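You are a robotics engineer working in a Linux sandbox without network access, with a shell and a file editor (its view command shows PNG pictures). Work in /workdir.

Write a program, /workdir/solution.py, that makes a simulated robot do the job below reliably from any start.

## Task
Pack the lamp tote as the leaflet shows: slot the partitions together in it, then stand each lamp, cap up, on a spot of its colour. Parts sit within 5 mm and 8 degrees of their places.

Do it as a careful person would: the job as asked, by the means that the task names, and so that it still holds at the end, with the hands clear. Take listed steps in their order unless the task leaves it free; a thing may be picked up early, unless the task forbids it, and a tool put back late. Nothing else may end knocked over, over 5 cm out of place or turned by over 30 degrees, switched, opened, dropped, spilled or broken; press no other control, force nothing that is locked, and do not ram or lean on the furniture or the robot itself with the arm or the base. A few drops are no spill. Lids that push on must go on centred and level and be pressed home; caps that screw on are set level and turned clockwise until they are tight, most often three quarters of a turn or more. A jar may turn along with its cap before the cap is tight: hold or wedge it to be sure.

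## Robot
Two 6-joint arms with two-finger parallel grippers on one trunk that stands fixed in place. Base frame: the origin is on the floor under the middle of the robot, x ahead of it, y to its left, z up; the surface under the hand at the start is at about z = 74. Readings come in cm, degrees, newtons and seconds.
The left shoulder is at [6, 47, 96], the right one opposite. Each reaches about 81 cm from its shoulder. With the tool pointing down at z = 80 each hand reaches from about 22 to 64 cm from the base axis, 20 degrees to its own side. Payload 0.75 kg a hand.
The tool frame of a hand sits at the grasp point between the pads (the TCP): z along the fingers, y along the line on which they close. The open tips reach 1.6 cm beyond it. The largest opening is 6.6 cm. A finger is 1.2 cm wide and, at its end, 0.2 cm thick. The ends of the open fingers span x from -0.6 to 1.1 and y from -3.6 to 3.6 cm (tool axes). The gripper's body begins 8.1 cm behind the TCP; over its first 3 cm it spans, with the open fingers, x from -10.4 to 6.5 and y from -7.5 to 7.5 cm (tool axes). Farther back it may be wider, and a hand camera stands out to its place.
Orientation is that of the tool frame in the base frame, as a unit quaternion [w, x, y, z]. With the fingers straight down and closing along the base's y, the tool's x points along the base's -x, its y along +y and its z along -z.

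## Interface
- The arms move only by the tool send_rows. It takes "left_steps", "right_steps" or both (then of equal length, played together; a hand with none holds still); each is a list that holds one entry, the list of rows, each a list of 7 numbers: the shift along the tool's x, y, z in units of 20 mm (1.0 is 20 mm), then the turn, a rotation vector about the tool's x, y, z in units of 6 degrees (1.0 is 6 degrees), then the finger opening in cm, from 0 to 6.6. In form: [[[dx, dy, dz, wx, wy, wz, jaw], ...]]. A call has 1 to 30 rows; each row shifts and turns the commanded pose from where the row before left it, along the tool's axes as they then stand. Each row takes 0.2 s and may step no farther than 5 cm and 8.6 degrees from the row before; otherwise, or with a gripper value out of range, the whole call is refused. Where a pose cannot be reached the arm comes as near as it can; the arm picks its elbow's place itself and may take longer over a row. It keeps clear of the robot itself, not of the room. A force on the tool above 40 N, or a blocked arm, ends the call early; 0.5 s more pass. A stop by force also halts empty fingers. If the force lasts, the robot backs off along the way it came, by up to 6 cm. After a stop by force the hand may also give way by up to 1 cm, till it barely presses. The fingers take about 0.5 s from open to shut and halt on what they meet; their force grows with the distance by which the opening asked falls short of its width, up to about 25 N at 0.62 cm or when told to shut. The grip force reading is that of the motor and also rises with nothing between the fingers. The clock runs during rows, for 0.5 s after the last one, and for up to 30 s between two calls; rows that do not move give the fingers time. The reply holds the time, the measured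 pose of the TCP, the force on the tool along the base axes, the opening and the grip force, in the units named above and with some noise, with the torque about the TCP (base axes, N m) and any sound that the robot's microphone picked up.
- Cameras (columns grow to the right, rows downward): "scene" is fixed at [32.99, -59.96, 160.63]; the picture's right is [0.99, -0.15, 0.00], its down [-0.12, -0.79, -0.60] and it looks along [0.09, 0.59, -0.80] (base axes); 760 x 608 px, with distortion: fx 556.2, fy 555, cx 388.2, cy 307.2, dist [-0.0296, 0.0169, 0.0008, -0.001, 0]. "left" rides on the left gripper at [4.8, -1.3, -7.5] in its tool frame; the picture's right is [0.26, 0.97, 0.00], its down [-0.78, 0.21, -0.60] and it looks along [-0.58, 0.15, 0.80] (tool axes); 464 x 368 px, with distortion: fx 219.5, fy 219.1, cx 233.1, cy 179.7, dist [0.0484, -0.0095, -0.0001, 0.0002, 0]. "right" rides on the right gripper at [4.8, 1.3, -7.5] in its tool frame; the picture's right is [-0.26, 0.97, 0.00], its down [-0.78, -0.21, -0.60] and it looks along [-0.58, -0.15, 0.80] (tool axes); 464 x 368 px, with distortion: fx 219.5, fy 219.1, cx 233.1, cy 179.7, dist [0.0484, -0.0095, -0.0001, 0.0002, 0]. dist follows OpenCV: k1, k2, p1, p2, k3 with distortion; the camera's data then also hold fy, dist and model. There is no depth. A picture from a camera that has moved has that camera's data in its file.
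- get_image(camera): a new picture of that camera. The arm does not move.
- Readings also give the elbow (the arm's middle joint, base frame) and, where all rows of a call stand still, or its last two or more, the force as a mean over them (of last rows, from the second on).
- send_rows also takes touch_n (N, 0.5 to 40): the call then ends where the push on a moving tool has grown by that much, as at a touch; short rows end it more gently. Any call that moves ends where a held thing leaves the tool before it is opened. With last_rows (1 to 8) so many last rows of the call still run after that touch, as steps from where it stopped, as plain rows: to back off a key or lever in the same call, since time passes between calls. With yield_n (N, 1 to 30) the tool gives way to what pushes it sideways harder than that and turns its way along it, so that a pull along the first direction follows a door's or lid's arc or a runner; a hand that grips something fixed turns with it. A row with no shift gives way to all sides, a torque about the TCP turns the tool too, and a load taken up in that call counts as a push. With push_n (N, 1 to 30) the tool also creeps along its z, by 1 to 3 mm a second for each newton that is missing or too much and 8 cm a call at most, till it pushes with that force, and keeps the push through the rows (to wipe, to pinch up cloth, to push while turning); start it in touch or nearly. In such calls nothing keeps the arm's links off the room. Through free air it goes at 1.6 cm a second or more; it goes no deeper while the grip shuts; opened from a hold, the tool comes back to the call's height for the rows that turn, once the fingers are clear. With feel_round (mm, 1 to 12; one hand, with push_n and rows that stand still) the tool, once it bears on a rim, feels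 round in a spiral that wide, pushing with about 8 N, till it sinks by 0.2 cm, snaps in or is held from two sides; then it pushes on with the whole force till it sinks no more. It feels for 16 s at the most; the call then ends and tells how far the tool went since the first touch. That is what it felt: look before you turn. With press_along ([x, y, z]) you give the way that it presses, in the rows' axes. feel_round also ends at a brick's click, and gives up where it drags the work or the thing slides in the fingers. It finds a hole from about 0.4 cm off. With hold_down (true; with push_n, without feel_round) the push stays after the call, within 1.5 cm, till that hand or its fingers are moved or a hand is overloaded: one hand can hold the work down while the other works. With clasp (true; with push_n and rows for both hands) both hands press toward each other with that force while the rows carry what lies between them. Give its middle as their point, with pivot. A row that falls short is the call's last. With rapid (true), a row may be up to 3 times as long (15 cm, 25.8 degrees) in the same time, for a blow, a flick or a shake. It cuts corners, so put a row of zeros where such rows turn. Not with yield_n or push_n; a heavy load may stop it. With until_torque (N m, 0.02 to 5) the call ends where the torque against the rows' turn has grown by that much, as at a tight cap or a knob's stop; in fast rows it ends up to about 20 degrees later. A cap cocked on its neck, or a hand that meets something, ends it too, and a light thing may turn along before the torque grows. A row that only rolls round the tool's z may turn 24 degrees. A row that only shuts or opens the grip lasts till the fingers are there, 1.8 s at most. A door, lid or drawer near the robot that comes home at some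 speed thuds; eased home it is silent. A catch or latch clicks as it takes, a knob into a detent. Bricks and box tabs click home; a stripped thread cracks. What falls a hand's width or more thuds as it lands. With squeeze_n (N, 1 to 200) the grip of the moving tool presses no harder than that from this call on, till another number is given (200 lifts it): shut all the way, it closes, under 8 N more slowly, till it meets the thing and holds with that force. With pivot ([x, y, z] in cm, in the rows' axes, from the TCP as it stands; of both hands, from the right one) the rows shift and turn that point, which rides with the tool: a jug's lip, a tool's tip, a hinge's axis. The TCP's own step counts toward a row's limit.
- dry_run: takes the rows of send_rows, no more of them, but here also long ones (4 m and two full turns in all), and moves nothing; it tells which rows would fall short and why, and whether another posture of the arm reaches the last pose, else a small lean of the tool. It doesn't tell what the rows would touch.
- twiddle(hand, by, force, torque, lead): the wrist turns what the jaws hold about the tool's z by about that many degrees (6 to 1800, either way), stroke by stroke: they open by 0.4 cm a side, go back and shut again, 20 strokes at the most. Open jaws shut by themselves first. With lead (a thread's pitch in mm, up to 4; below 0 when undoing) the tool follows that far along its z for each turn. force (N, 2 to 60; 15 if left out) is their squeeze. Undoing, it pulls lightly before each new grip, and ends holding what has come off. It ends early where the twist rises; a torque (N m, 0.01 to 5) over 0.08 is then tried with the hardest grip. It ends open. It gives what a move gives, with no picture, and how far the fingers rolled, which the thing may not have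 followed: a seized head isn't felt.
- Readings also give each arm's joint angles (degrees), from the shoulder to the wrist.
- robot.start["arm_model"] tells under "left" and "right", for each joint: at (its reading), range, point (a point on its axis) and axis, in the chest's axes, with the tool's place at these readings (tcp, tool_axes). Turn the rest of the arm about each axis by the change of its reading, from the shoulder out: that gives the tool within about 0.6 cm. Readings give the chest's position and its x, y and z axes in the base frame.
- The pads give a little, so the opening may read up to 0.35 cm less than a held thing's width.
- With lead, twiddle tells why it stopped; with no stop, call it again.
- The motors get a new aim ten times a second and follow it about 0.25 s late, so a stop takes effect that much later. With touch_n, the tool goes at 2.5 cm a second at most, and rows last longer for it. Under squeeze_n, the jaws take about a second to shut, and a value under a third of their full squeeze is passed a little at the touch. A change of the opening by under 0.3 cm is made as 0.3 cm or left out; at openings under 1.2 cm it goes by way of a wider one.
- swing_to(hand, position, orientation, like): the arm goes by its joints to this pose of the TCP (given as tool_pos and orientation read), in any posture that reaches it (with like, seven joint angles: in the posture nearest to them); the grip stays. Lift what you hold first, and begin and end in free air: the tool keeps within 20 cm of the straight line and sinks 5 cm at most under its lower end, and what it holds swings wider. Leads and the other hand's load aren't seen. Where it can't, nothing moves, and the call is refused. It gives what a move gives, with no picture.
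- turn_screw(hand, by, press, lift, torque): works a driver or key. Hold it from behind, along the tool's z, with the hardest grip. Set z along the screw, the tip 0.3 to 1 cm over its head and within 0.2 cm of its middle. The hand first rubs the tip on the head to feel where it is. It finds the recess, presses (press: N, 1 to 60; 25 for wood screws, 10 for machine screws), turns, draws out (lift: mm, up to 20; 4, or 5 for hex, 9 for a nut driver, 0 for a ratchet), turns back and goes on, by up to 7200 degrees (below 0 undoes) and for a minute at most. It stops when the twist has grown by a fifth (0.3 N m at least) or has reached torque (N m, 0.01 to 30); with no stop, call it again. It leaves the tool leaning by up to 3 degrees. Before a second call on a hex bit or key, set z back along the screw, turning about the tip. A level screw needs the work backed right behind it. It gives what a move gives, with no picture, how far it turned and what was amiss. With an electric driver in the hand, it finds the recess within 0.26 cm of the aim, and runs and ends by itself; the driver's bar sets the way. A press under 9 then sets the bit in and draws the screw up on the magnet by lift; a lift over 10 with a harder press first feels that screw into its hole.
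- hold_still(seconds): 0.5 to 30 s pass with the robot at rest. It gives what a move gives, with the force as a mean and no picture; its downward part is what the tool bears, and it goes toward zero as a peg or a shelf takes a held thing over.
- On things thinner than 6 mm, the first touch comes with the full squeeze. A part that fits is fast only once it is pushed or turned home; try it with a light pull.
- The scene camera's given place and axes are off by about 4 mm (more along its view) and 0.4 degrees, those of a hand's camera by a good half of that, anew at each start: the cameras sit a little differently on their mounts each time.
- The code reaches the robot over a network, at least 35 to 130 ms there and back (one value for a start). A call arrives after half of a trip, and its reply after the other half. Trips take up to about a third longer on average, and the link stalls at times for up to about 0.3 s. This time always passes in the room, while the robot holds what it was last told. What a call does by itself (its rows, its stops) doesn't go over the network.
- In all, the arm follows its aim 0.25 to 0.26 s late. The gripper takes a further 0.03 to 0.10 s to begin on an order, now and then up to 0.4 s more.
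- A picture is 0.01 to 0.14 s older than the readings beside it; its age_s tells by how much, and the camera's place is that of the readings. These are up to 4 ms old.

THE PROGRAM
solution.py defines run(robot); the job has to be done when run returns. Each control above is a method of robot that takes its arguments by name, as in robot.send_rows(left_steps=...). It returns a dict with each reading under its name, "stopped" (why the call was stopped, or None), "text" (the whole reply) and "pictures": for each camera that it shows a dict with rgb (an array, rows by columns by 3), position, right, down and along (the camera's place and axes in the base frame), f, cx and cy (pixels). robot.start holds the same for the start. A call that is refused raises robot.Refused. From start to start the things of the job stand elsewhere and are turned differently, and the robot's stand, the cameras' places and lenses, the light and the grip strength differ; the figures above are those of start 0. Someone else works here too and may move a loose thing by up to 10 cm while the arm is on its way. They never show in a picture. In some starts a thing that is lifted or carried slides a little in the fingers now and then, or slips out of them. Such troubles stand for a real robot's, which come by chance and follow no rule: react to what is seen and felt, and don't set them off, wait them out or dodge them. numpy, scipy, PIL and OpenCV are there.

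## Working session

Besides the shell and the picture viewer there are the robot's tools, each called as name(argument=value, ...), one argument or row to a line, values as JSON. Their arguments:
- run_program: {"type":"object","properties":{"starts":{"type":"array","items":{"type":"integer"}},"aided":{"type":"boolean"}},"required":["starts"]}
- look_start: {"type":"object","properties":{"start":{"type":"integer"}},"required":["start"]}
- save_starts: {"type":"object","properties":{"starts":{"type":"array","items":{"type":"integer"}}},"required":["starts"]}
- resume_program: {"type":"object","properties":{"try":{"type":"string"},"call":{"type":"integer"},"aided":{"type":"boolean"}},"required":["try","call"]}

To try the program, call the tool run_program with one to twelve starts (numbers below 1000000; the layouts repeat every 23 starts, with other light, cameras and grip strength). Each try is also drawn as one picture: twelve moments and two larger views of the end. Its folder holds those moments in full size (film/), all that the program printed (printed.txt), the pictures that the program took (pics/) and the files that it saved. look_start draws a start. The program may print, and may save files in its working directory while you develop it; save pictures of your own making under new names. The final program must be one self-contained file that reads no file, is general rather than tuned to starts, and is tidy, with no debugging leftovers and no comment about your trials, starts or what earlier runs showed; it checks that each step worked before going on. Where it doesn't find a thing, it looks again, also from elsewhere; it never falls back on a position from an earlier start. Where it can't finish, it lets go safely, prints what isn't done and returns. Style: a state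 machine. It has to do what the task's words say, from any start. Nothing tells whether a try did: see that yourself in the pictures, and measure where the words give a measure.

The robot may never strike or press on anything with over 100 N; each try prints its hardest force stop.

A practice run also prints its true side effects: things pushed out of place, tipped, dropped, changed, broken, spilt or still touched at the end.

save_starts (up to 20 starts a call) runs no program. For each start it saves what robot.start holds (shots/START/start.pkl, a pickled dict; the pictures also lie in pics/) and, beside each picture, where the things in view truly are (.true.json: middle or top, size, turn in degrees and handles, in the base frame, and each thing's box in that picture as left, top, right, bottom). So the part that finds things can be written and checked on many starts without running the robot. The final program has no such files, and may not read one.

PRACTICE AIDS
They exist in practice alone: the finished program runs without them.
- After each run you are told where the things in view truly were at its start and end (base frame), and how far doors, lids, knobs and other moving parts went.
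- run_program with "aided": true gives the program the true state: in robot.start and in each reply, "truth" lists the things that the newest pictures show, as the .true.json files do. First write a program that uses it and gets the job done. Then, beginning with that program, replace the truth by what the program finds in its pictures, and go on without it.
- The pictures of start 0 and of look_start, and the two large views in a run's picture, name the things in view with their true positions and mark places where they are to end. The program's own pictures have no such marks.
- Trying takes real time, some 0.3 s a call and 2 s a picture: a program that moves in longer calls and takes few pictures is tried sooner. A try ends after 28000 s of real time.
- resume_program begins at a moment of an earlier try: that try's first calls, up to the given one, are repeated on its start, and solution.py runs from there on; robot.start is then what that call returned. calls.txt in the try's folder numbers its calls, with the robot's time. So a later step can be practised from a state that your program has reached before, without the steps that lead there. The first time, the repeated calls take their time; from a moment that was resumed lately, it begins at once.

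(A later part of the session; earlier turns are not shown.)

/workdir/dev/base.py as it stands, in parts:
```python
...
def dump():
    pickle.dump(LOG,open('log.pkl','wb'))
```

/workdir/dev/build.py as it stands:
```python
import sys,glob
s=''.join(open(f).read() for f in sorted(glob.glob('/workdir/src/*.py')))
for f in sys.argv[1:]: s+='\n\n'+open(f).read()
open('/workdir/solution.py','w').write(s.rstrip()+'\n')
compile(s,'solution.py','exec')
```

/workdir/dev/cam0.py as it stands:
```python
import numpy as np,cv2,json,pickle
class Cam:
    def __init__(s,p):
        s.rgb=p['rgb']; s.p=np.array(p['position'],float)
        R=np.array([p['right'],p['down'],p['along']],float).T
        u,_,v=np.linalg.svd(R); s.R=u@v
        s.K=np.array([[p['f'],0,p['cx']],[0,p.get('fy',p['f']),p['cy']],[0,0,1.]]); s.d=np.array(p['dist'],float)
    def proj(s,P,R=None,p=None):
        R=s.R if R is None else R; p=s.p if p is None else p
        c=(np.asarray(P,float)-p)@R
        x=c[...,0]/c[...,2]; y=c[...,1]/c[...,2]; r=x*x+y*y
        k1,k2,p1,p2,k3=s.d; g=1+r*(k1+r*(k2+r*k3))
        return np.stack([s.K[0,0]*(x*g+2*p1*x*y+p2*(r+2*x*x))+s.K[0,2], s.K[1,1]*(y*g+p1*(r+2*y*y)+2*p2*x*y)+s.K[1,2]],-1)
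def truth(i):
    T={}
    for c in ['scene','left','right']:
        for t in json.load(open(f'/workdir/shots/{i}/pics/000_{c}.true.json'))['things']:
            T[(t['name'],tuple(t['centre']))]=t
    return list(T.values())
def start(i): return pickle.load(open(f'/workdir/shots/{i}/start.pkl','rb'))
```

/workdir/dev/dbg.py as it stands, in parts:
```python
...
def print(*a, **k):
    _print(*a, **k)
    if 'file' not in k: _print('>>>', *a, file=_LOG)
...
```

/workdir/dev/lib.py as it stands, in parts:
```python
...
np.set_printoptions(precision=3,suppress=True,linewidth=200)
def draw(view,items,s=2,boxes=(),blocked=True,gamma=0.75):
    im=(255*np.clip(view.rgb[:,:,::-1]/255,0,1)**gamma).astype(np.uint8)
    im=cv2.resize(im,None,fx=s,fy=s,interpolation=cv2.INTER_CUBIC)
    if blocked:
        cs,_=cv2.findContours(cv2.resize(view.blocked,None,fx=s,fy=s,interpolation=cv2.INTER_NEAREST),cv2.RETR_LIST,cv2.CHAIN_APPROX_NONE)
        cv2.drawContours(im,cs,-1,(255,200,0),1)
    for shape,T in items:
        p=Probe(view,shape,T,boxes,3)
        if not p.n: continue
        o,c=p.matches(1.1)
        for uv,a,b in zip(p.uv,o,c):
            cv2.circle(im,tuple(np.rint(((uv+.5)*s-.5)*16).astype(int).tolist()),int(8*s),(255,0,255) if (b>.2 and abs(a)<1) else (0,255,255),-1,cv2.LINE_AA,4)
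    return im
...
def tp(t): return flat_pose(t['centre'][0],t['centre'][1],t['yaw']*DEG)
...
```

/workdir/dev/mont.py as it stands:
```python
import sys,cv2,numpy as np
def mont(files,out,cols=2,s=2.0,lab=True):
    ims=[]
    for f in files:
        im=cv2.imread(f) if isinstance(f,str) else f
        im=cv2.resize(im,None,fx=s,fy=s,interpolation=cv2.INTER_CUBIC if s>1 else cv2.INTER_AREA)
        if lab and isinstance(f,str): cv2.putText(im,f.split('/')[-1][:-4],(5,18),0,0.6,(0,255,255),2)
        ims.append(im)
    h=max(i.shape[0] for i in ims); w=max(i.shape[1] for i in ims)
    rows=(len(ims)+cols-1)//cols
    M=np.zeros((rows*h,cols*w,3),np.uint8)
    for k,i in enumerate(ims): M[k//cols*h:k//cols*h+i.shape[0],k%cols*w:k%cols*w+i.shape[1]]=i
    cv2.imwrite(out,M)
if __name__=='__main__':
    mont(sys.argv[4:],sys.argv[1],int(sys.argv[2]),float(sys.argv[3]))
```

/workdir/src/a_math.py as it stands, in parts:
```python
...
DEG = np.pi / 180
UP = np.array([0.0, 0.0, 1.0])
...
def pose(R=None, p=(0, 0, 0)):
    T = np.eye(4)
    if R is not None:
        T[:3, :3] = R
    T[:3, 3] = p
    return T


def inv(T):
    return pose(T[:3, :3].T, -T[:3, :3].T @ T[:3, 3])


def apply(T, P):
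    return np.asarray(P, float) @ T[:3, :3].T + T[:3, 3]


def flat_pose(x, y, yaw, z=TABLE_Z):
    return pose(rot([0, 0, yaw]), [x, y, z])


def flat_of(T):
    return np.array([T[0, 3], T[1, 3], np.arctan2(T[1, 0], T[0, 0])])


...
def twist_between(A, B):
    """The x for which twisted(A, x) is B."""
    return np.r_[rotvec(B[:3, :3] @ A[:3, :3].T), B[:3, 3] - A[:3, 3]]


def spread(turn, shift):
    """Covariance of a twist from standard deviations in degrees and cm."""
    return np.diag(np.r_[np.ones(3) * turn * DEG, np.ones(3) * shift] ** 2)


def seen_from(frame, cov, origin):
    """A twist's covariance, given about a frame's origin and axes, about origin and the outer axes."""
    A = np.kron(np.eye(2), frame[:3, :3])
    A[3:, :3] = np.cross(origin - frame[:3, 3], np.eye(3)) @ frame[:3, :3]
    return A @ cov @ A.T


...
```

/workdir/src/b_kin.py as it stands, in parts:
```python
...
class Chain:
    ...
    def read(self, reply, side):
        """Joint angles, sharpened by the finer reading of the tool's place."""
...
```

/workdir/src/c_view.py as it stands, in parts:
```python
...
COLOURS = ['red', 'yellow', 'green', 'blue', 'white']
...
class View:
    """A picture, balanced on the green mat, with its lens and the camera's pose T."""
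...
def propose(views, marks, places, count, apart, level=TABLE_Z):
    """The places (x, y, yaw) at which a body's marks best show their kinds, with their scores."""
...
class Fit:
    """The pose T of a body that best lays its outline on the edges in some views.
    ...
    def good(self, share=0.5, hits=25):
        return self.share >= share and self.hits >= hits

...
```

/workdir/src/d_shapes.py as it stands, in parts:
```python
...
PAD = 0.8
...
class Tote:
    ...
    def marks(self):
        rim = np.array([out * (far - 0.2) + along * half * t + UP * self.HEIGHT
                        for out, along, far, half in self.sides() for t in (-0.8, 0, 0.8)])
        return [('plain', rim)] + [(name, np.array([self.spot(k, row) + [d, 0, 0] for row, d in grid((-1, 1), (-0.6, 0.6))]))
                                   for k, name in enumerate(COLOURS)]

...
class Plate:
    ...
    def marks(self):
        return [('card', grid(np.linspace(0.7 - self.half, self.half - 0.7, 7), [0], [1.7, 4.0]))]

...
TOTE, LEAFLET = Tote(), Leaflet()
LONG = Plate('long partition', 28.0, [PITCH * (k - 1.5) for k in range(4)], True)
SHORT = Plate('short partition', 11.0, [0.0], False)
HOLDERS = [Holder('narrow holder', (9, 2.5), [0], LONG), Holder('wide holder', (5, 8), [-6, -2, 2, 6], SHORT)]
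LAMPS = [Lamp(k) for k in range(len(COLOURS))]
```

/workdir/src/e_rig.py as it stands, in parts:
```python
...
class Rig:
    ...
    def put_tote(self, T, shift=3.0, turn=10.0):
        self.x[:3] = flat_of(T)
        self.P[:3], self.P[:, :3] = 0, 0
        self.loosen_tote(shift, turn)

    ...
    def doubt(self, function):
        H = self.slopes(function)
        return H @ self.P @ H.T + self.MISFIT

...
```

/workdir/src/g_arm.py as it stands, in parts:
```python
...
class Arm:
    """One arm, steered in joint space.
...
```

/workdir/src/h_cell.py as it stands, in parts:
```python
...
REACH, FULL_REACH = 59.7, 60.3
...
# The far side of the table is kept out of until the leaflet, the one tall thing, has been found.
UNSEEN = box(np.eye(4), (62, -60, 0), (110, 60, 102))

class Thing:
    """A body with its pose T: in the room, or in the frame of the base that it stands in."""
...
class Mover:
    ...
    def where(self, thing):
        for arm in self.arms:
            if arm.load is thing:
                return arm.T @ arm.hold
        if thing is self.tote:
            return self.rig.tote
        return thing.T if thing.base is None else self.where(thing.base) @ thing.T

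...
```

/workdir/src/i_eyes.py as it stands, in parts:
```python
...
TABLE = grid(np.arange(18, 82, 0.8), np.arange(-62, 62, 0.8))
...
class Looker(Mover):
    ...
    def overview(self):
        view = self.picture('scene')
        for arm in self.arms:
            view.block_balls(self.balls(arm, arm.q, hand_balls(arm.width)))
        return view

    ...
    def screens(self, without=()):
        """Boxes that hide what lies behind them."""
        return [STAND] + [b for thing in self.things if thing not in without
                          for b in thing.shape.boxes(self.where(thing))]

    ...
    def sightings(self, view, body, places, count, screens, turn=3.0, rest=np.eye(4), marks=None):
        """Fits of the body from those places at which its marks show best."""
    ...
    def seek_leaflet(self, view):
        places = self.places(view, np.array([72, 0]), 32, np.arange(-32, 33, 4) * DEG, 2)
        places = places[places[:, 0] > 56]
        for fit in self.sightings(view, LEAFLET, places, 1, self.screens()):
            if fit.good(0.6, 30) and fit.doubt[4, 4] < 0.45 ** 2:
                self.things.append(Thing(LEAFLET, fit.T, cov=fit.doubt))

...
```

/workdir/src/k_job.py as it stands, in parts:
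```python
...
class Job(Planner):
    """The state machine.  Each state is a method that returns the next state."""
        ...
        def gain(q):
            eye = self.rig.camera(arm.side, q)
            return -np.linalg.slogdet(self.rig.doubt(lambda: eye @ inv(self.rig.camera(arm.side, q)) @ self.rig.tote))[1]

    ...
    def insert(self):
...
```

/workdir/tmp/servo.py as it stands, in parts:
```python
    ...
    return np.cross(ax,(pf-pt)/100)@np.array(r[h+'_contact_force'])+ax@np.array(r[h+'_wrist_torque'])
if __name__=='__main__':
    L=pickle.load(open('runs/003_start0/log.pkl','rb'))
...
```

```bash
cd /workdir; cat > tmp/leaf.py <<'E'
import sys; sys.path.insert(0,'/workdir/dev')
from lib import *
import cam0
class R:
    def __init__(s,i): s.start=cam0.start(i)
    def get_image(s,camera): return s.start
ims=[]; out={}
for i in range(23):
    J=Job(R(i)); v=J.overview(); t=time.time()
    places = J.places(v, np.array([72, 0]), 32, np.arange(-32, 33, 4) * DEG, 2); places = places[places[:, 0] > 56]
    fs=list(J.sightings(v, LEAFLET, places, 1, J.screens()))
    pr=propose([v],LEAFLET.marks(),places,1,2)
    print(i,'%.1f'%(time.time()-t),[(flat_of(T)/[1,1,DEG],round(s,2)) for T,s in pr],[(flat_of(f.T)/[1,1,DEG],f.hits,f.seen,np.sqrt(np.diag(f.doubt))[2:5]) for f in fs])
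    T=fs[0].T if fs else pr[0][0]; out[i]=T
    ims.append(draw(v,[(LEAFLET,T)],1,J.screens()))
pickle.dump(out,open('tmp/leaf.pkl','wb'))
mont(ims[:12],'tmp/a.png',4,.62)
E
python tmp/leaf.py
```

```text
0 0.1 [(array([69.2, -7.6,  8. ]), np.float64(0.74))] [(array([69.274, -7.585,  6.493]), 56, 56, array([0.011, 0.455, 0.474]))]
1 0.1 [(array([72.4,  2. ,  4. ]), np.float64(0.74))] [(array([72.064,  1.903,  5.451]), 55, 56, array([0.011, 0.476, 0.489]))]
2 0.1 [(array([ 67.6, -14. ,  12. ]), np.float64(0.74))] [(array([ 67.28 , -14.125,  10.972]), 56, 56, array([0.01 , 0.452, 0.474]))]
3 0.1 [(array([74. ,  8.4,  8. ]), np.float64(0.75))] [(array([74.183,  8.454,  9.273]), 56, 56, array([0.013, 0.467, 0.485]))]
4 0.1 [(array([ 64.4, -12.4,   4. ]), np.float64(0.65))] [(array([ 64.44 , -12.126,   4.962]), 31, 31, array([0.021, 0.473, 0.474]))]
5 0.1 [(array([67.6, -7.6, -4. ]), np.float64(0.77))] [(array([67.53 , -8.053, -2.659]), 56, 56, array([0.011, 0.467, 0.466]))]
6 0.1 [(array([72.4, -7.6, 12. ]), np.float64(0.67))] [(array([71.968, -7.945, 14.95 ]), 55, 56, array([0.012, 0.476, 0.476]))]
7 0.1 [(array([ 72.4,   2. , -12. ]), np.float64(0.74))] [(array([ 72.502,   2.048, -12.628]), 56, 56, array([0.012, 0.486, 0.489]))]
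8 0.1 [(array([ 64.4, -18.8,  20. ]), np.float64(0.62))] [(array([ 64.141, -18.98 ,  20.384]), 47, 51, array([0.015, 0.483, 0.476]))]
9 0.1 [(array([77.2, -4.4,  4. ]), np.float64(0.75))] [(array([77.013, -4.382,  3.014]), 56, 56, array([0.013, 0.483, 0.486]))]
10 0.1 [(array([72.4, -4.4,  0. ]), np.float64(0.75))] [(array([72.301, -4.544, -0.512]), 56, 56, array([0.01 , 0.458, 0.481]))]
11 0.1 [(array([75.6, -7.6, 12. ]), np.float64(0.75))] [(array([75.239, -7.414,  9.15 ]), 56, 56, array([0.013, 0.466, 0.482]))]
12 0.1 [(array([69.2, -7.6, 12. ]), np.float64(0.7))] [(array([69.361, -7.697, 10.471]), 56, 56, array([0.01 , 0.452, 0.472]))]
13 0.1 [(array([61.2, -6. ,  0. ]), np.float64(0.61))] [(array([60.978, -6.158, -0.113]), 18, 18, array([0.025, 0.491, 0.493]))]
14 0.1 [(array([ 78.8,   3.6, -28. ]), np.float64(0.59))] []
15 0.1 [(array([ 70.8,  -6. , -12. ]), np.float64(0.7))] [(array([70.435, -5.902, -9.437]), 47, 47, array([0.011, 0.474, 0.487]))]
16 0.1 [(array([ 64.4, -17.2,   0. ]), np.float64(0.66))] [(array([ 64.352, -17.203,   0.046]), 29, 29, array([0.017, 0.486, 0.49 ]))]
17 0.1 [(array([64.4, -4.4, 20. ]), np.float64(0.67))] [(array([64.39 , -4.226, 16.853]), 50, 50, array([0.014, 0.484, 0.483]))]
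18 0.1 [(array([ 66. , -12.4,  -4. ]), np.float64(0.67))] [(array([ 66.07 , -12.311,  -2.451]), 34, 34, array([0.018, 0.486, 0.489]))]
19 0.1 [(array([72.4, -9.2,  8. ]), np.float64(0.73))] [(array([72.653, -9.051,  8.807]), 56, 56, array([0.01 , 0.453, 0.478]))]
20 0.1 [(array([ 77.2, -17.2,  12. ]), np.float64(0.75))] [(array([ 77.163, -16.997,  13.969]), 56, 56, array([0.014, 0.466, 0.479]))]
21 0.1 [(array([75.6,  5.2,  4. ]), np.float64(0.74))] [(array([75.251,  5.037,  4.078]), 56, 56, array([0.011, 0.473, 0.482]))]
22 0.1 [(array([77.2, -6. ,  0. ]), np.float64(0.75))] [(array([77.123, -6.1  ,  0.269]), 56, 56, array([0.01 , 0.46 , 0.481]))]
```

View /workdir/tmp/a.png

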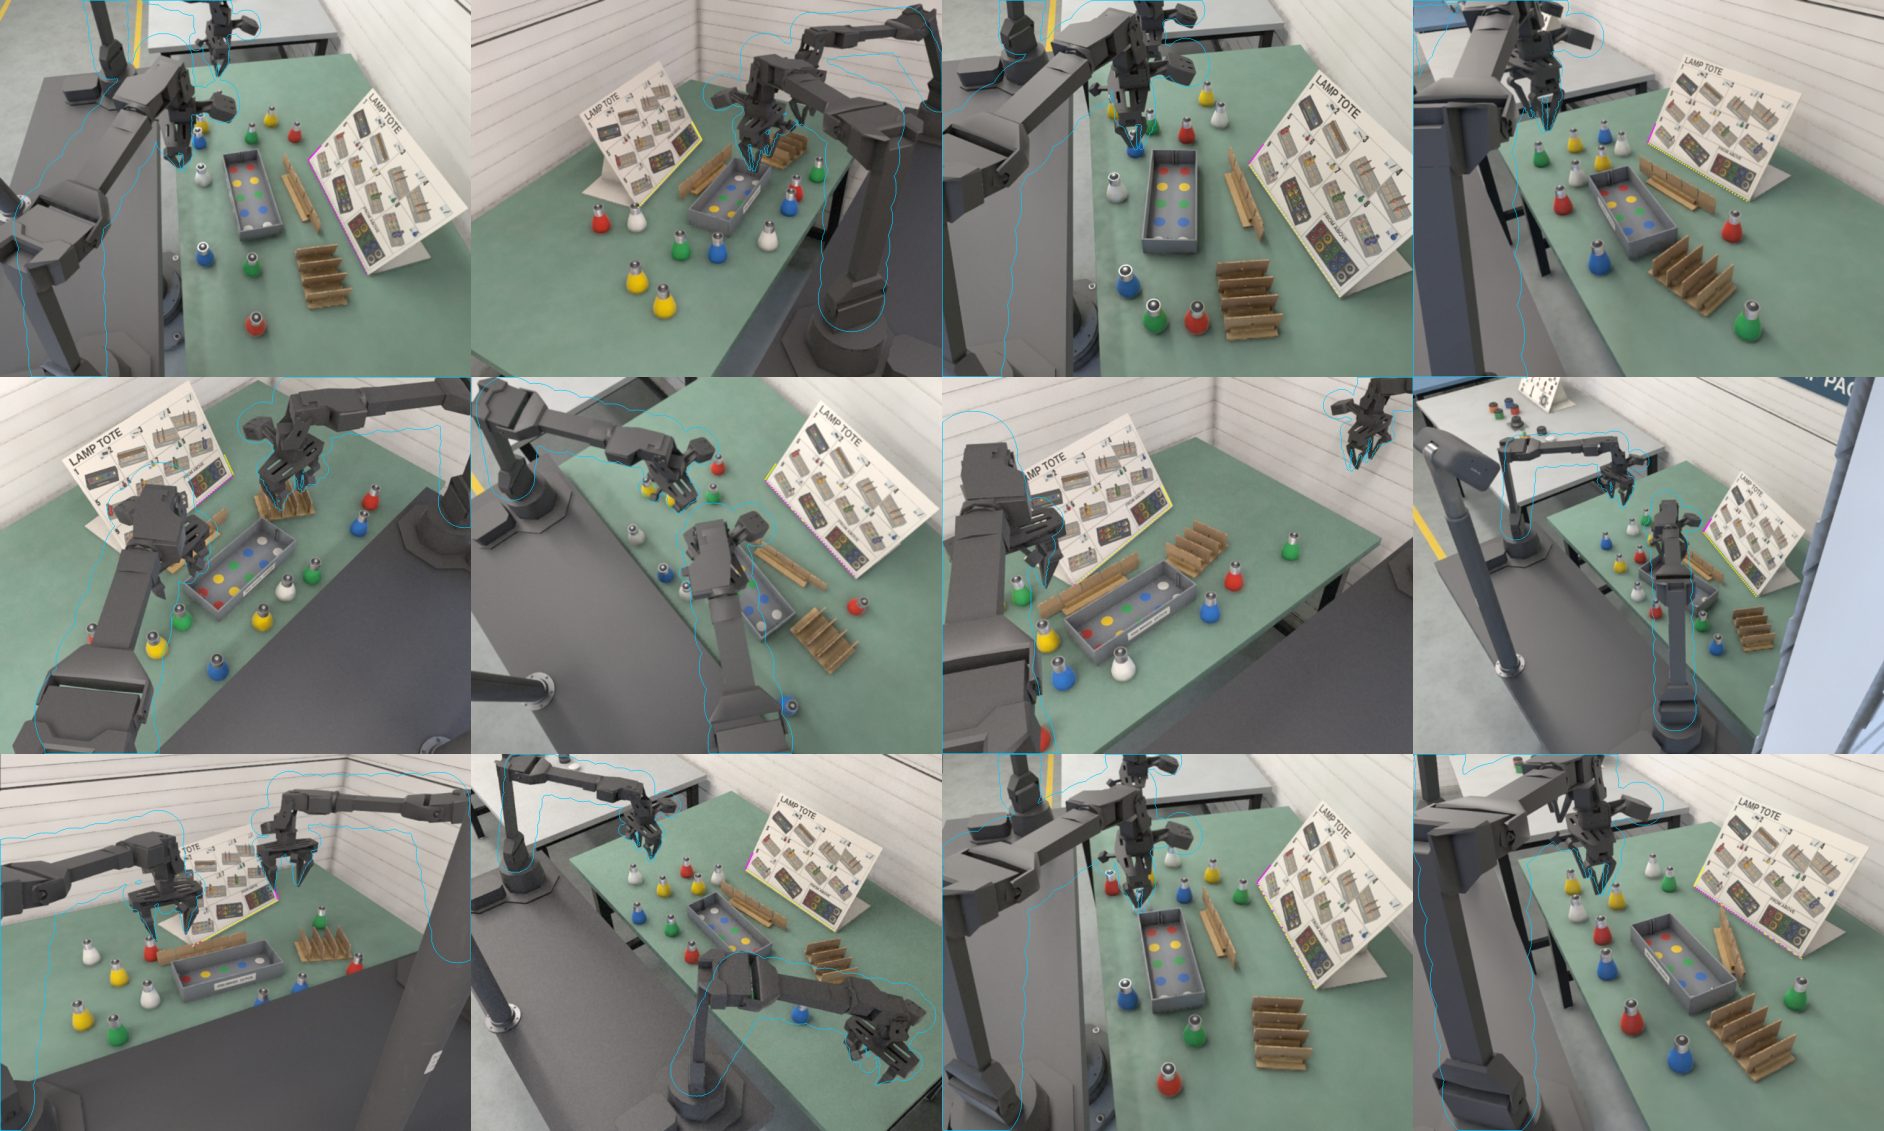

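```bash
cd /workdir; python - <<'E'
s=open('/workdir/src/i_eyes.py').read()
s=s.replace("fit.good(0.6, 30) and fit.doubt[4, 4] < 0.45 ** 2:","fit.good(0.7, 30) and np.linalg.eigvalsh(fit.info[3:5, 3:5])[0] > 3:")
open('/workdir/src/i_eyes.py','w').write(s)
s=open('/workdir/src/h_cell.py').read()
s=s.replace("(62, -60, 0), (110, 60, 102)","(60, -60, 0), (110, 60, 102)")
open('/workdir/src/h_cell.py','w').write(s)
E
cat > dev/plantest.py <<'E'
import sys; sys.path.insert(0,'/workdir/dev')
from lib import *
import cam0, traceback
LEAF=pickle.load(open('/workdir/tmp/leaf.pkl','rb')); LEAF[14]=flat_pose(76,-5,0)
class R:
    class Refused(Exception): pass
    def __init__(s,i): s.start=cam0.start(i)
def follow(a,path,learn=True): a.q=path[-1]; a.width=a.jaw; a.n=getattr(a,'n',0)+len(path); return True
def grip(a,jaw,sq=200): a.jaw=a.width=(jaw or (2.5 if a.J.thing.shape.round else .2))
Arm.follow=follow; Arm.grip=grip
class V: pass
def look(J,arm):
    v=V(); v.confirms=J.things; return v
Job.look=look; Job.snap=lambda J,a:None; Job.fit_load=lambda *a:True; Job.watch=lambda *a:[]; Job.recheck=lambda *a:None
def acc(t):
    G=t.grip; p=apply(G,PAD*UP)
    return '%s%s%.0f%s'%(t.arm.side[0].upper(),'' if abs(p[0])<.01 else '(%.1f,%.1f)'%(p[0],p[2]),np.degrees(np.arccos(-G[2,2])),'f' if G[1,1]<0 else '')
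def setup(i,move=None):
    J=Job(R(i)); tr=cam0.truth(i)
    for a in J.arms: a.J=J
    g=lambda n:[t for t in tr if n in t['name']]
    J.rig.put_tote(tp(g('tote')[0])); J.things.append(J.tote); J.things.append(Thing(LEAFLET,LEAF[i]))
    for h,n in zip(HOLDERS,('long','short')):
        ts=g(n); c=np.mean([t['centre'] for t in ts],0); H=Thing(h,flat_pose(c[0],c[1],ts[0]['yaw']*DEG)); J.things+=[H]+[Thing(h.plate,s,H) for s in h.seats]
    for l in LAMPS:
        ts=g(COLOURS[l.colour]+' ref')
        if len(ts)<2: print('  only',len(ts),l.name); ts=ts+[dict(centre=[30+6*l.colour,56,0],yaw=0)]*(2-len(ts))
        J.things+=[Thing(l,tp(t)) for t in ts]
    J.mat=(TABLE[:,0]>min(23,min(t['centre'][0] for t in tr)-3))&(abs(TABLE[:,1])<55)
    return J
def play(J,i):
    st=J.choose; o=[]; t0=time.time(); worst=0; n=0
    try:
        while st is not None and st!=J.finish and n<200:
            t=time.time(); nx=st(); worst=max(worst,time.time()-t); n+=1
            if nx==J.fetch: o.append('| '+J.thing.shape.name[:2]+' '+acc(J.take)+('!' if J.reach>REACH else ''))
            if st==J.hand_over: o.append('~'+str(np.round(J.onward[2][:2,3])))
            if st==J.set_down and nx==J.choose: o.append('_'+str(np.round(J.onward[1][:2,3])))
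            if st==J.insert and nx==J.choose: o.append('>'+acc(J.put)+':%.1f'%J.put.cost)
            st=nx
    except Trouble as e: o.append('TROUBLE %s %s'%(st.__name__,e))
    except Exception: traceback.print_exc()
    print(i,'%.0fs/%.0f'%(time.time()-t0,worst),' '.join(o),flush=True)
if __name__=='__main__':
    for i in map(int,sys.argv[1:]): play(setup(i),i)
E
export OMP_NUM_THREADS=1; timeout 500 python dev/plantest.py 0 1 2
```

```text
0 24s/13 | lo L(-11.4,3.5)20 >L(-11.4,3.5)20:0.1 | sh R(-2.4,3.5)20 >R(-2.4,3.5)20:0.3 | sh R(-4.8,3.5)30 ~[30. -1.] >L(1.8,3.5)20:0.3 | sh R(-2.4,3.5)10 >R(-2.4,3.5)10:0.1 | sh R(-3.0,3.5)0 >R(-3.0,3.5)0:0.0 | re R30 >R30f:0.3 | re L20 >L20:0.0 | ye L10 >L10f:0.2 | ye L0 >L0:0.2 | gr L20 >L20:0.0 | gr R10 >R10:0.2 | bl L20 >L20f:0.1 | bl R10 >R10:0.2 | wh L30 >L30f:0.7 | wh R20 >R20f:0.0
1 71s/44 | lo R(-12.6,4.0)40 ~[28.  9.] >L(-0.6,3.5)10:0.1 | sh R(-4.8,3.5)20f ~[28. -9.] >L(-1.8,3.5)30:0.3 | sh R(-4.8,3.5)20f ~[28. -9.] >L(-1.8,3.5)30:0.2 | sh R(-3.0,4.0)30 >R(-3.0,4.0)30:0.9 | sh R(-3.0,3.5)10 >R(-3.0,3.5)10:0.3 | re L30 >L30:0.3 | re L10 >L10:0.2 | ye L10 >L10:0.2 | ye L0 >L0:0.2 | gr R30 >R30f:0.1 | gr L20 >L20f:0.0 | bl L20 >L20:0.3 | bl R20 >R20:0.0 | wh R40 >R40f:0.9 | wh L30 >L30f:0.6
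2 31s/18 | lo R(-10.2,3.5)20 >R(10.2,3.5)20f:0.3 | sh R(-2.4,3.5)10 >R(-2.4,3.5)10:0.1 | sh R(-4.8,3.5)20f ~[28. -6.] >L(-1.8,3.5)30:0.2 | sh R(2.4,3.5)0 >R(2.4,3.5)0:0.1 | sh R(2.4,3.5)0 >R(2.4,3.5)0:0.1 | re R20 >R20:0.4 | re L10 >L10f:0.2 | ye L10 >L10:0.2 | ye L0 >L0:0.3 | gr R10 >R10f:0.2 | gr L10 >L10:0.2 | bl L20 >L20f:0.1 | bl R0 >R0:0.2 | wh L30 >L30f:0.8 | wh R0 >R0:0.2
```

```bash
cd /workdir; python dev/build.py dev/dbg.py
```

```text
(no output)
```

run_program(
  starts=[0],
  aided=true,
)

```text
start 0: the program ran to its end; ended at 165 s after 64 calls; force stops 0; side effects: lt long is still touched; picture: runs/008_start0/film.png
truly, at the start (base frame, cm): grey lamp tote middle [44.1, 0.8, 76.7], turned -87.0 degrees; long partition middle [59.1, -1.5, 77.3], turned -82.0 degrees; short partition middle [58.4, -21.7, 77.3], turned -1.0 degrees; short partition middle [58.3, -25.7, 77.3], turned -1.0 degrees; short partition middle [58.1, -29.7, 77.3], turned -1.0 degrees; short partition middle [58.0, -33.7, 77.3], turned -1.0 degrees; red reflector lamp middle [63.9, 23.2, 77.8], turned -118.0 degrees; red reflector lamp middle [39.2, -37.5, 77.8], turned 31.0 degrees; yellow reflector lamp middle [32.3, 32.7, 77.8], turned -89.0 degrees; yellow reflector lamp middle [57.2, 32.2, 77.8], turned 77.0 degrees; green reflector lamp middle [40.8, -22.6, 77.8], turned -12.0 degrees; green reflector lamp middle [48.8, 24.9, 77.8], turned -42.0 degrees; blue reflector lamp middle [30.7, 25.2, 77.8], turned 18.0 degrees; blue reflector lamp middle [28.8, -17.8, 77.8], turned 33.0 degrees; white reflector lamp middle [40.1, 44.1, 77.8], turned 73.0 degrees; white reflector lamp middle [30.5, 9.3, 77.8], turned -66.0 degrees
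truly, at the end (base frame, cm): grey lamp tote middle [44.1, 0.8, 76.7], turned -87.0 degrees; long partition middle [44.3, 49.5, 97.0], turned -1.0 degrees; short partition middle [58.4, -21.7, 77.3], turned -1.0 degrees; short partition middle [58.3, -25.7, 77.3], turned -1.0 degrees; short partition middle [58.1, -29.7, 77.3], turned -1.0 degrees; short partition middle [58.0, -33.7, 77.3], turned -1.0 degrees; red reflector lamp middle [63.9, 23.2, 77.8], turned -118.0 degrees; red reflector lamp middle [39.2, -37.5, 77.8], turned 31.0 degrees; yellow reflector lamp middle [32.3, 32.7, 77.8], turned -89.0 degrees; yellow reflector lamp middle [57.2, 32.2, 77.8], turned 77.0 degrees; green reflector lamp middle [40.8, -22.6, 77.8], turned -12.0 degrees; green reflector lamp middle [48.8, 24.9, 77.8], turned -42.0 degrees; blue reflector lamp middle [30.7, 25.2, 77.8], turned 18.0 degrees; blue reflector lamp middle [28.8, -17.8, 77.8], turned 33.0 degrees; white reflector lamp middle [40.1, 44.1, 77.8], turned 73.0 degrees; white reflector lamp middle [30.5, 9.3, 77.8], turned -66.0 degrees
Trouble in fetch: the long partition is not seen in the fingers
Not done: long partition, short partition, short partition, short partition, short partition, red lamp, red lamp, yellow lamp, yellow lamp, green lamp, green lamp, blue lamp, blue lamp, white lamp, white lamp
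calls 64 pics 23 clock 164.6 cpu 10
```

```bash
cd /workdir; cat runs/008_start0/log.txt | cut -c1-220
cat >> dev/lib.py <<'E'
ALL = [TOTE, LEAFLET, LONG, SHORT] + HOLDERS + LAMPS
class Replay:
    class Refused(Exception): pass
    def __init__(s,run):
        d=glob.glob('/workdir/runs/%03d_*'%run if isinstance(run,int) else '/workdir/runs/'+run)[0]; s.dir=d
        s.start=pickle.load(open(d+'/start.pkl','rb')); s.rec=[]; f=open(d+'/views.pkl','rb')
        while True:
            try: s.rec.append(pickle.load(f))
            except Exception: break
    def view(s,n):
        r=s.rec[n]; v=View.__new__(View); v.__dict__=dict(r['view']); v._kinds=None
        v.rgb=cv2.GaussianBlur(cv2.imdecode(r['png'],1).astype(np.float32),(0,0),.7)*v.gain.astype(np.float32); v.blocked=cv2.imdecode(r['blocked'],0); v.truth=r['truth']; return v
    def job(s,n):
        st=s.rec[n]['state']; J=Job(s); J.rig.x,J.rig.P,J.mat,J.reach=st['x'].copy(),st['P'].copy(),st['mat'].copy(),st['reach']
        J.things=[J.tote if k==0 else Thing(ALL[k],T,None,cov) for k,T,b,cov in st['things']]
        for t,(k,T,b,cov) in zip(J.things,st['things']): t.base=None if b is None else J.things[b]
        for a,d in zip(J.arms,st['arms']):
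            a.q,a.width,a.jaw,a.hold=d['q'],d['width'],d['jaw'],d['hold']; a.load=None if d['load'] is None else J.things[d['load']]
        return J
    def show(s,n,sc=2,after=False):
        J=s.job(min(n+after,len(s.rec)-1)); v=s.view(n); im=draw(v,[],sc)
        for t in J.things:
            im=draw(v,[(t.shape,J.where(t))],sc,J.screens([t]),im=im)
        cv2.putText(im,'v%d %s'%(n,v.side),(5,20),0,.7,(255,255,255),2); return im
E
python - <<'E'
s=open('/workdir/dev/lib.py').read()
s=s.replace('''def draw(view,items,s=2,boxes=(),blocked=True,gamma=0.75):
    im=(255*np.clip(view.rgb[:,:,::-1]/255,0,1)**gamma).astype(np.uint8)
    im=cv2.resize(im,None,fx=s,fy=s,interpolation=cv2.INTER_CUBIC)
    if blocked:''','''def draw(view,items,s=2,boxes=(),blocked=True,gamma=0.75,im=None):
    if im is not None: blocked=False
    else: im=cv2.resize((255*np.clip(view.rgb[:,:,::-1]/255,0,1)**gamma).astype(np.uint8),None,fx=s,fy=s,interpolation=cv2.INTER_CUBIC)
    if blocked:''')
open('/workdir/dev/lib.py','w').write(s)
E
cat > dev/show.py <<'E'
import sys; sys.path.insert(0,'/workdir/dev')
from lib import *
r=Replay(int(sys.argv[1]) if sys.argv[1].isdigit() else sys.argv[1]); ns=sys.argv[2:]
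sc=2 if len(ns)<=4 else 1.3
ims=[r.show(int(n.rstrip('+')),sc,n.endswith('+')) for n in ns]
h,w=368*sc,464*sc
mont([cv2.resize(i,(int(w),int(h))) for i in ims],'/workdir/tmp/a.png',2 if len(ns)<=4 else 3,1)
E
python dev/show.py 8 21+ 22
```

```text
CALIBRATE t=0 call=0 cpu=0
   v1 right tote True 391/397 [-3.02 -2.77  0.07  0.    0.    0.15] jumps 0 est-true [-0.49  0.77  0.  ] dyaw 2.4 tilt 0.0/0
   v2 right tote True 368/416 [-0.15 -0.47 -0.16  0.26 -0.11 -0.07] jumps 0 est-true [-0.42  0.79  0.  ] dyaw 1.6 tilt 0.0/0
   v3 right tote True 350/377 [-0.05 -0.12 -0.2   0.13 -0.02 -0.01] jumps 0 est-true [-0.38  0.78  0.  ] dyaw 1.4 tilt 0.0/0
   v4 right tote True 353/375 [-0.06 -0.01  0.02 -0.07  0.06 -0.04] jumps 0 est-true [-0.36  0.85  0.  ] dyaw 1.3 tilt 0.0/0
   v5 right tote True 422/433 [-0.05 -0.11 -0.12  0.04  0.04 -0.02] jumps 0 est-true [-0.37  0.87  0.  ] dyaw 1.3 tilt 0.0/0
   v6 right tote True 348/352 [-0.02 -0.01  0.03  0.03  0.01  0.01] jumps 0 est-true [-0.37  0.89  0.  ] dyaw 1.3 tilt 0.0/0
   v7 right tote True 307/315 [-0.01  0.   -0.08  0.01 -0.03  0.01] jumps 0 est-true [-0.38  0.88  0.  ] dyaw 1.2 tilt 0.0/0
   v8 left tote True 392/394 [-0.51 -2.62 -4.73  1.08 -1.91  0.11] jumps 0 est-true [0.07 0.5  0.  ] dyaw 0.7 tilt 0.0/0
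   v9 left tote True 336/354 [-0.32 -0.4  -0.27 -0.43 -0.73  0.05] jumps 0 est-true [-0.01  0.5   0.  ] dyaw 0.8 tilt 0.0/0
   v10 left tote True 366/394 [-0.03 -0.3   0.1  -0.01 -0.1   0.  ] jumps 0 est-true [-0.1   0.52  0.  ] dyaw 0.9 tilt 0.0/0
   v11 left tote True 375/392 [0.   0.01 0.04 0.03 0.01 0.01] jumps 0 est-true [-0.11  0.53  0.  ] dyaw 0.9 tilt 0.0/0
   v12 left tote True 240/249 [ 0.06  0.04  0.05  0.03 -0.04  0.05] jumps 0 est-true [-0.09  0.49  0.  ] dyaw 0.9 tilt 0.0/0
   v13 left tote True 310/318 [-0.   -0.01  0.07  0.01  0.01 -0.  ] jumps 0 est-true [-0.09  0.49  0.  ] dyaw 0.9 tilt 0.0/0
   v14 left tote True 370/379 [ 0.04 -0.1   0.09  0.04  0.    0.01] jumps 0 est-true [-0.1   0.49  0.  ] dyaw 0.9 tilt 0.0/0
SURVEY t=112 call=40 cpu=4
   v15 left tote True 52/68 [ 0.05 -0.02 -0.06  0.02  0.09 -0.03] jumps 0 est-true [-0.09  0.5   0.  ] dyaw 0.9 tilt 0.0/0
   v15 confirms ['yellow', 'yellow', 'blue l', 'white '] missing ['red lamp', 'blue lamp', 'short partition', 'green lamp', 'white lamp', 'long partition']
   v16 right tote False 3/3
   v16 confirms ['leafle', 'wide h', 'red la', 'green ', 'blue l'] missing ['long partition', 'white lamp', 'red lamp', 'green lamp']
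   v17 right tote False 4/7
   v17 confirms ['wide h'] missing ['long partition', 'white lamp', 'red lamp', 'green lamp']
   v18 left tote False 0/0
   v18 confirms ['yellow'] missing ['long partition', 'white lamp', 'red lamp', 'green lamp']
   v19 left tote True 333/333 [-0.02  0.06  0.02 -0.   -0.06 -0.01] jumps 0 est-true [-0.11  0.5   0.  ] dyaw 0.9 tilt 0.0/0
   v19 confirms ['leafle', 'yellow', 'blue l', 'narrow', 'red la', 'white '] missing ['green lamp']
   v20 right tote True 408/417 [-0.05 -0.02 -0.09 -0.    0.09 -0.01] jumps 0 est-true [-0.15  0.51  0.  ] dyaw 0.9 tilt 0.0/0
   v20 confirms ['yellow', 'green ', 'blue l', 'narrow', 'green '] missing []
CHOOSE t=135 call=52 cpu=7
FETCH t=135 call=52 cpu=9 long partition [59.15 -0.71 74.8 ] left x -10.2 z 3.5 tilt 20 flip 0 cost 0.48 goal [0. 0.]
   v21 left tote True 100/105 [ 0.04 -0.05  0.06  0.12 -0.11  0.  ] jumps 0 est-true [-0.12  0.48  0.  ] dyaw 0.8 tilt 0.0/0
   v21 confirms ['leafle', 'wide h', 'narrow'] missing []
   settle 0.06 -> 0.06 in 0
   settle 0.06 -> 0.06 in 0
   grip left (0, 200) width 0.23 force 25.3
   v[22] load False 6/40 slid [ 0.  0.  0.  0.  0. -0.] w 0.23 est-true [0.06 0.67 0.02] dyaw 0.9 tilt 0.5/0
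>>> Trouble in fetch: the long partition is not seen in the fingers
RECOVER t=149 call=59 cpu=9
FINISH t=149 call=59 cpu=9
>>> Not done: long partition, short partition, short partition, short partition, short partition, red lamp, red lamp, yellow lamp, yellow lamp, green lamp, green lamp, blue lamp, blue lamp, white lamp, white lamp
>>> calls 64 pics 23 clock 164.6 cpu 10
leaflet [68.64 -7.65 74.  ] 7.283228547227888
tote [43.98  1.28 74.  ] -86.16842385281474
yellow lamp [56.61 33.04 74.  ] 6.725740591055199e-06
yellow lamp [31.6  33.04 74.  ] 0.00010025700907101853
blue lamp [30.2  25.58 74.  ] -4.574232639001019e-05
white lamp [39.32 44.52 74.  ] -0.00029118802932324766
wide holder [ 58.46 -26.95  74.  ] 179.15826227835694
short partition [ 58.55 -20.95  74.8 ] 179.15826227835694
short partition [ 58.49 -24.95  74.8 ] 179.15826227835694
short partition [ 58.43 -28.95  74.8 ] 179.15826227835694
short partition [ 58.37 -32.95  74.8 ] 179.15826227835694
red lamp [ 39.6  -37.06  74.  ] 0.00016261853528721904
green lamp [ 41.03 -22.19  74.  ] -0.00041769488926007804
blue lamp [ 28.79 -17.57  74.  ] -0.0002684929290119923
narrow holder [59.11 -0.72 74.  ] 98.9070663605637
long partition [42.66 50.06 94.8 ] 179.81884601992792
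red lamp [63.59 24.14 74.  ] 0.00025681397539394774
white lamp [30.22  9.47 74.  ] -0.00012473091097857833
green lamp [48.57 25.81 74.  ] 0.0008468889385394078
```

View /workdir/tmp/a.png

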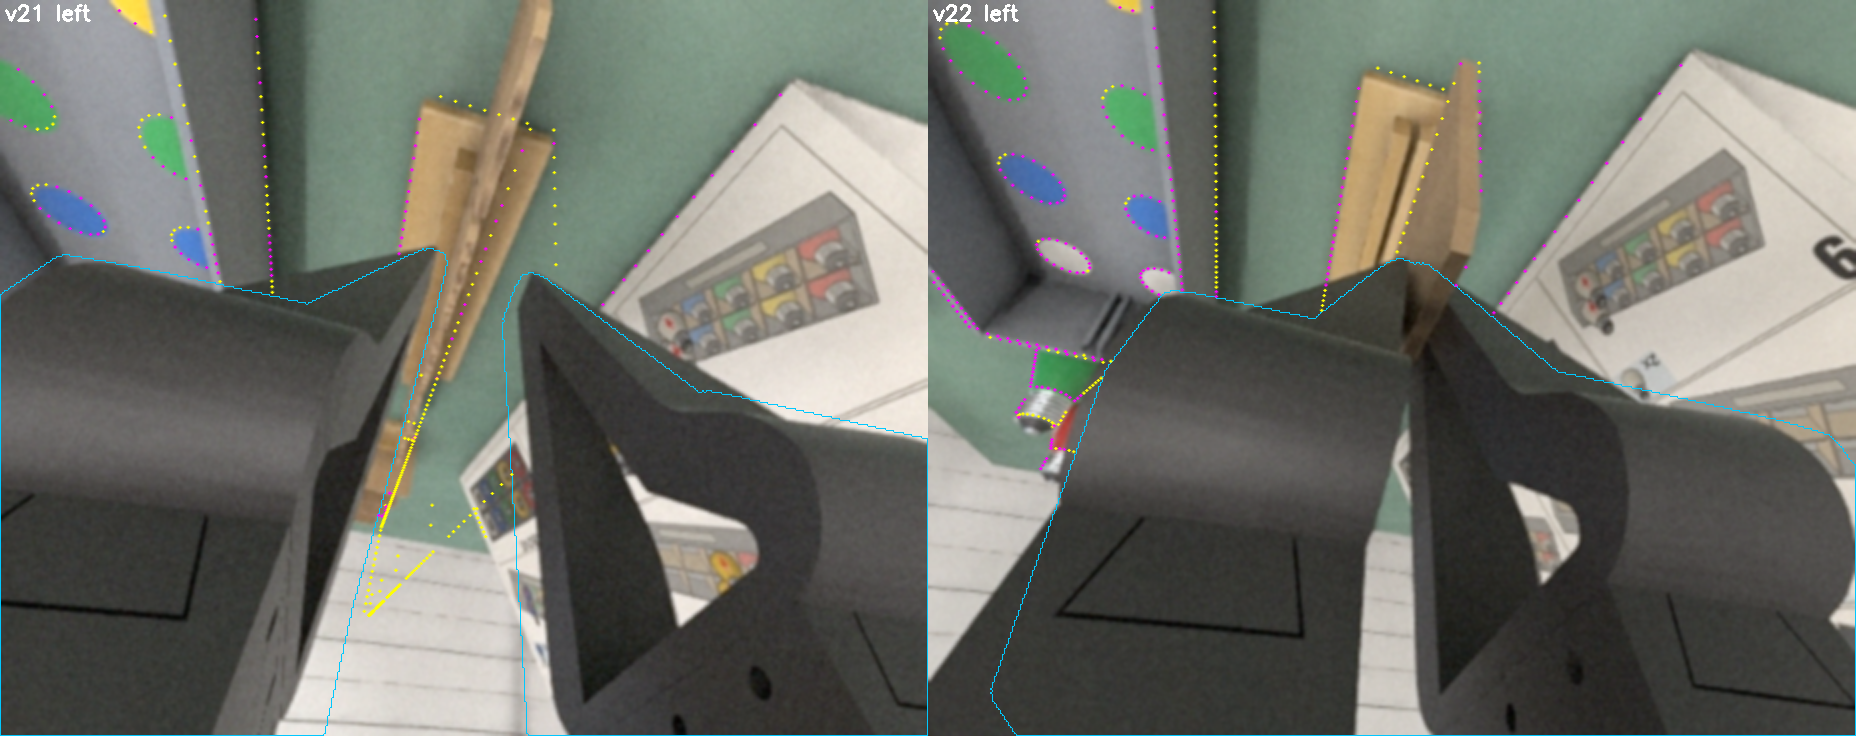

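```bash
cd /workdir; cat > tmp/t.py <<'E'
import sys; sys.path.insert(0,'/workdir/dev')
from lib import *
r=Replay(8); J=r.job(22); v=r.view(22); arm=J.arms[0]; th=arm.load
print(J.rig.x[3:].reshape(2,3,6)/np.array([[DEG]*6,[DEG]*3+[1]*3,[DEG]*3+[1]*3]))
pads=arm.T@pose(None,PAD*UP); T=J.where(th)
ims=[draw(v,[(th.shape,T)],3,J.screens([th]))[:500,600:1050]]
for slack in (1,2.5):
  for search in (True,False):
    cov = spread(np.array([0.8, 3.0 * slack, 0.8]), np.array([0.25 * slack, 0.06, 0.3 * slack]))
    f=Fit([v],th.shape,T,seen_from(pads,cov,T[:3,3]),J.screens([th]),False,search)
    print(f.hits,f.seen,twist_between(np.eye(4),inv(pads)@f.T@inv(T)@pads)/([DEG]*3+[1]*3))
    ims.append(draw(v,[(th.shape,f.T)],3,J.screens([th]))[:500,600:1050])
mont(ims,'tmp/a.png',3,1)
E
python tmp/t.py
```

```text
[[[-1.468  0.244 -0.02   2.118  2.307  2.725]
  [-0.007 -0.123 -0.007 -0.099 -0.142 -0.167]
  [-0.113  0.001  0.033  0.032  0.18   0.133]]

 [[-0.614 -0.071  0.053  4.113 -1.23   1.426]
  [-0.032 -0.107  0.004 -0.087  0.048  0.024]
  [ 0.008  0.021 -0.014 -0.025 -0.188  0.162]]]
16 29 [ 0.036 -0.465 -0.089 -0.01  -0.007  0.032]
16 29 [ 0.068 -0.513 -0.1   -0.007 -0.008  0.033]
6 39 [ 0.33   0.971  0.103  0.126 -0.026  0.427]
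16 29 [ 0.05  -0.395 -0.072 -0.01  -0.005  0.049]
```

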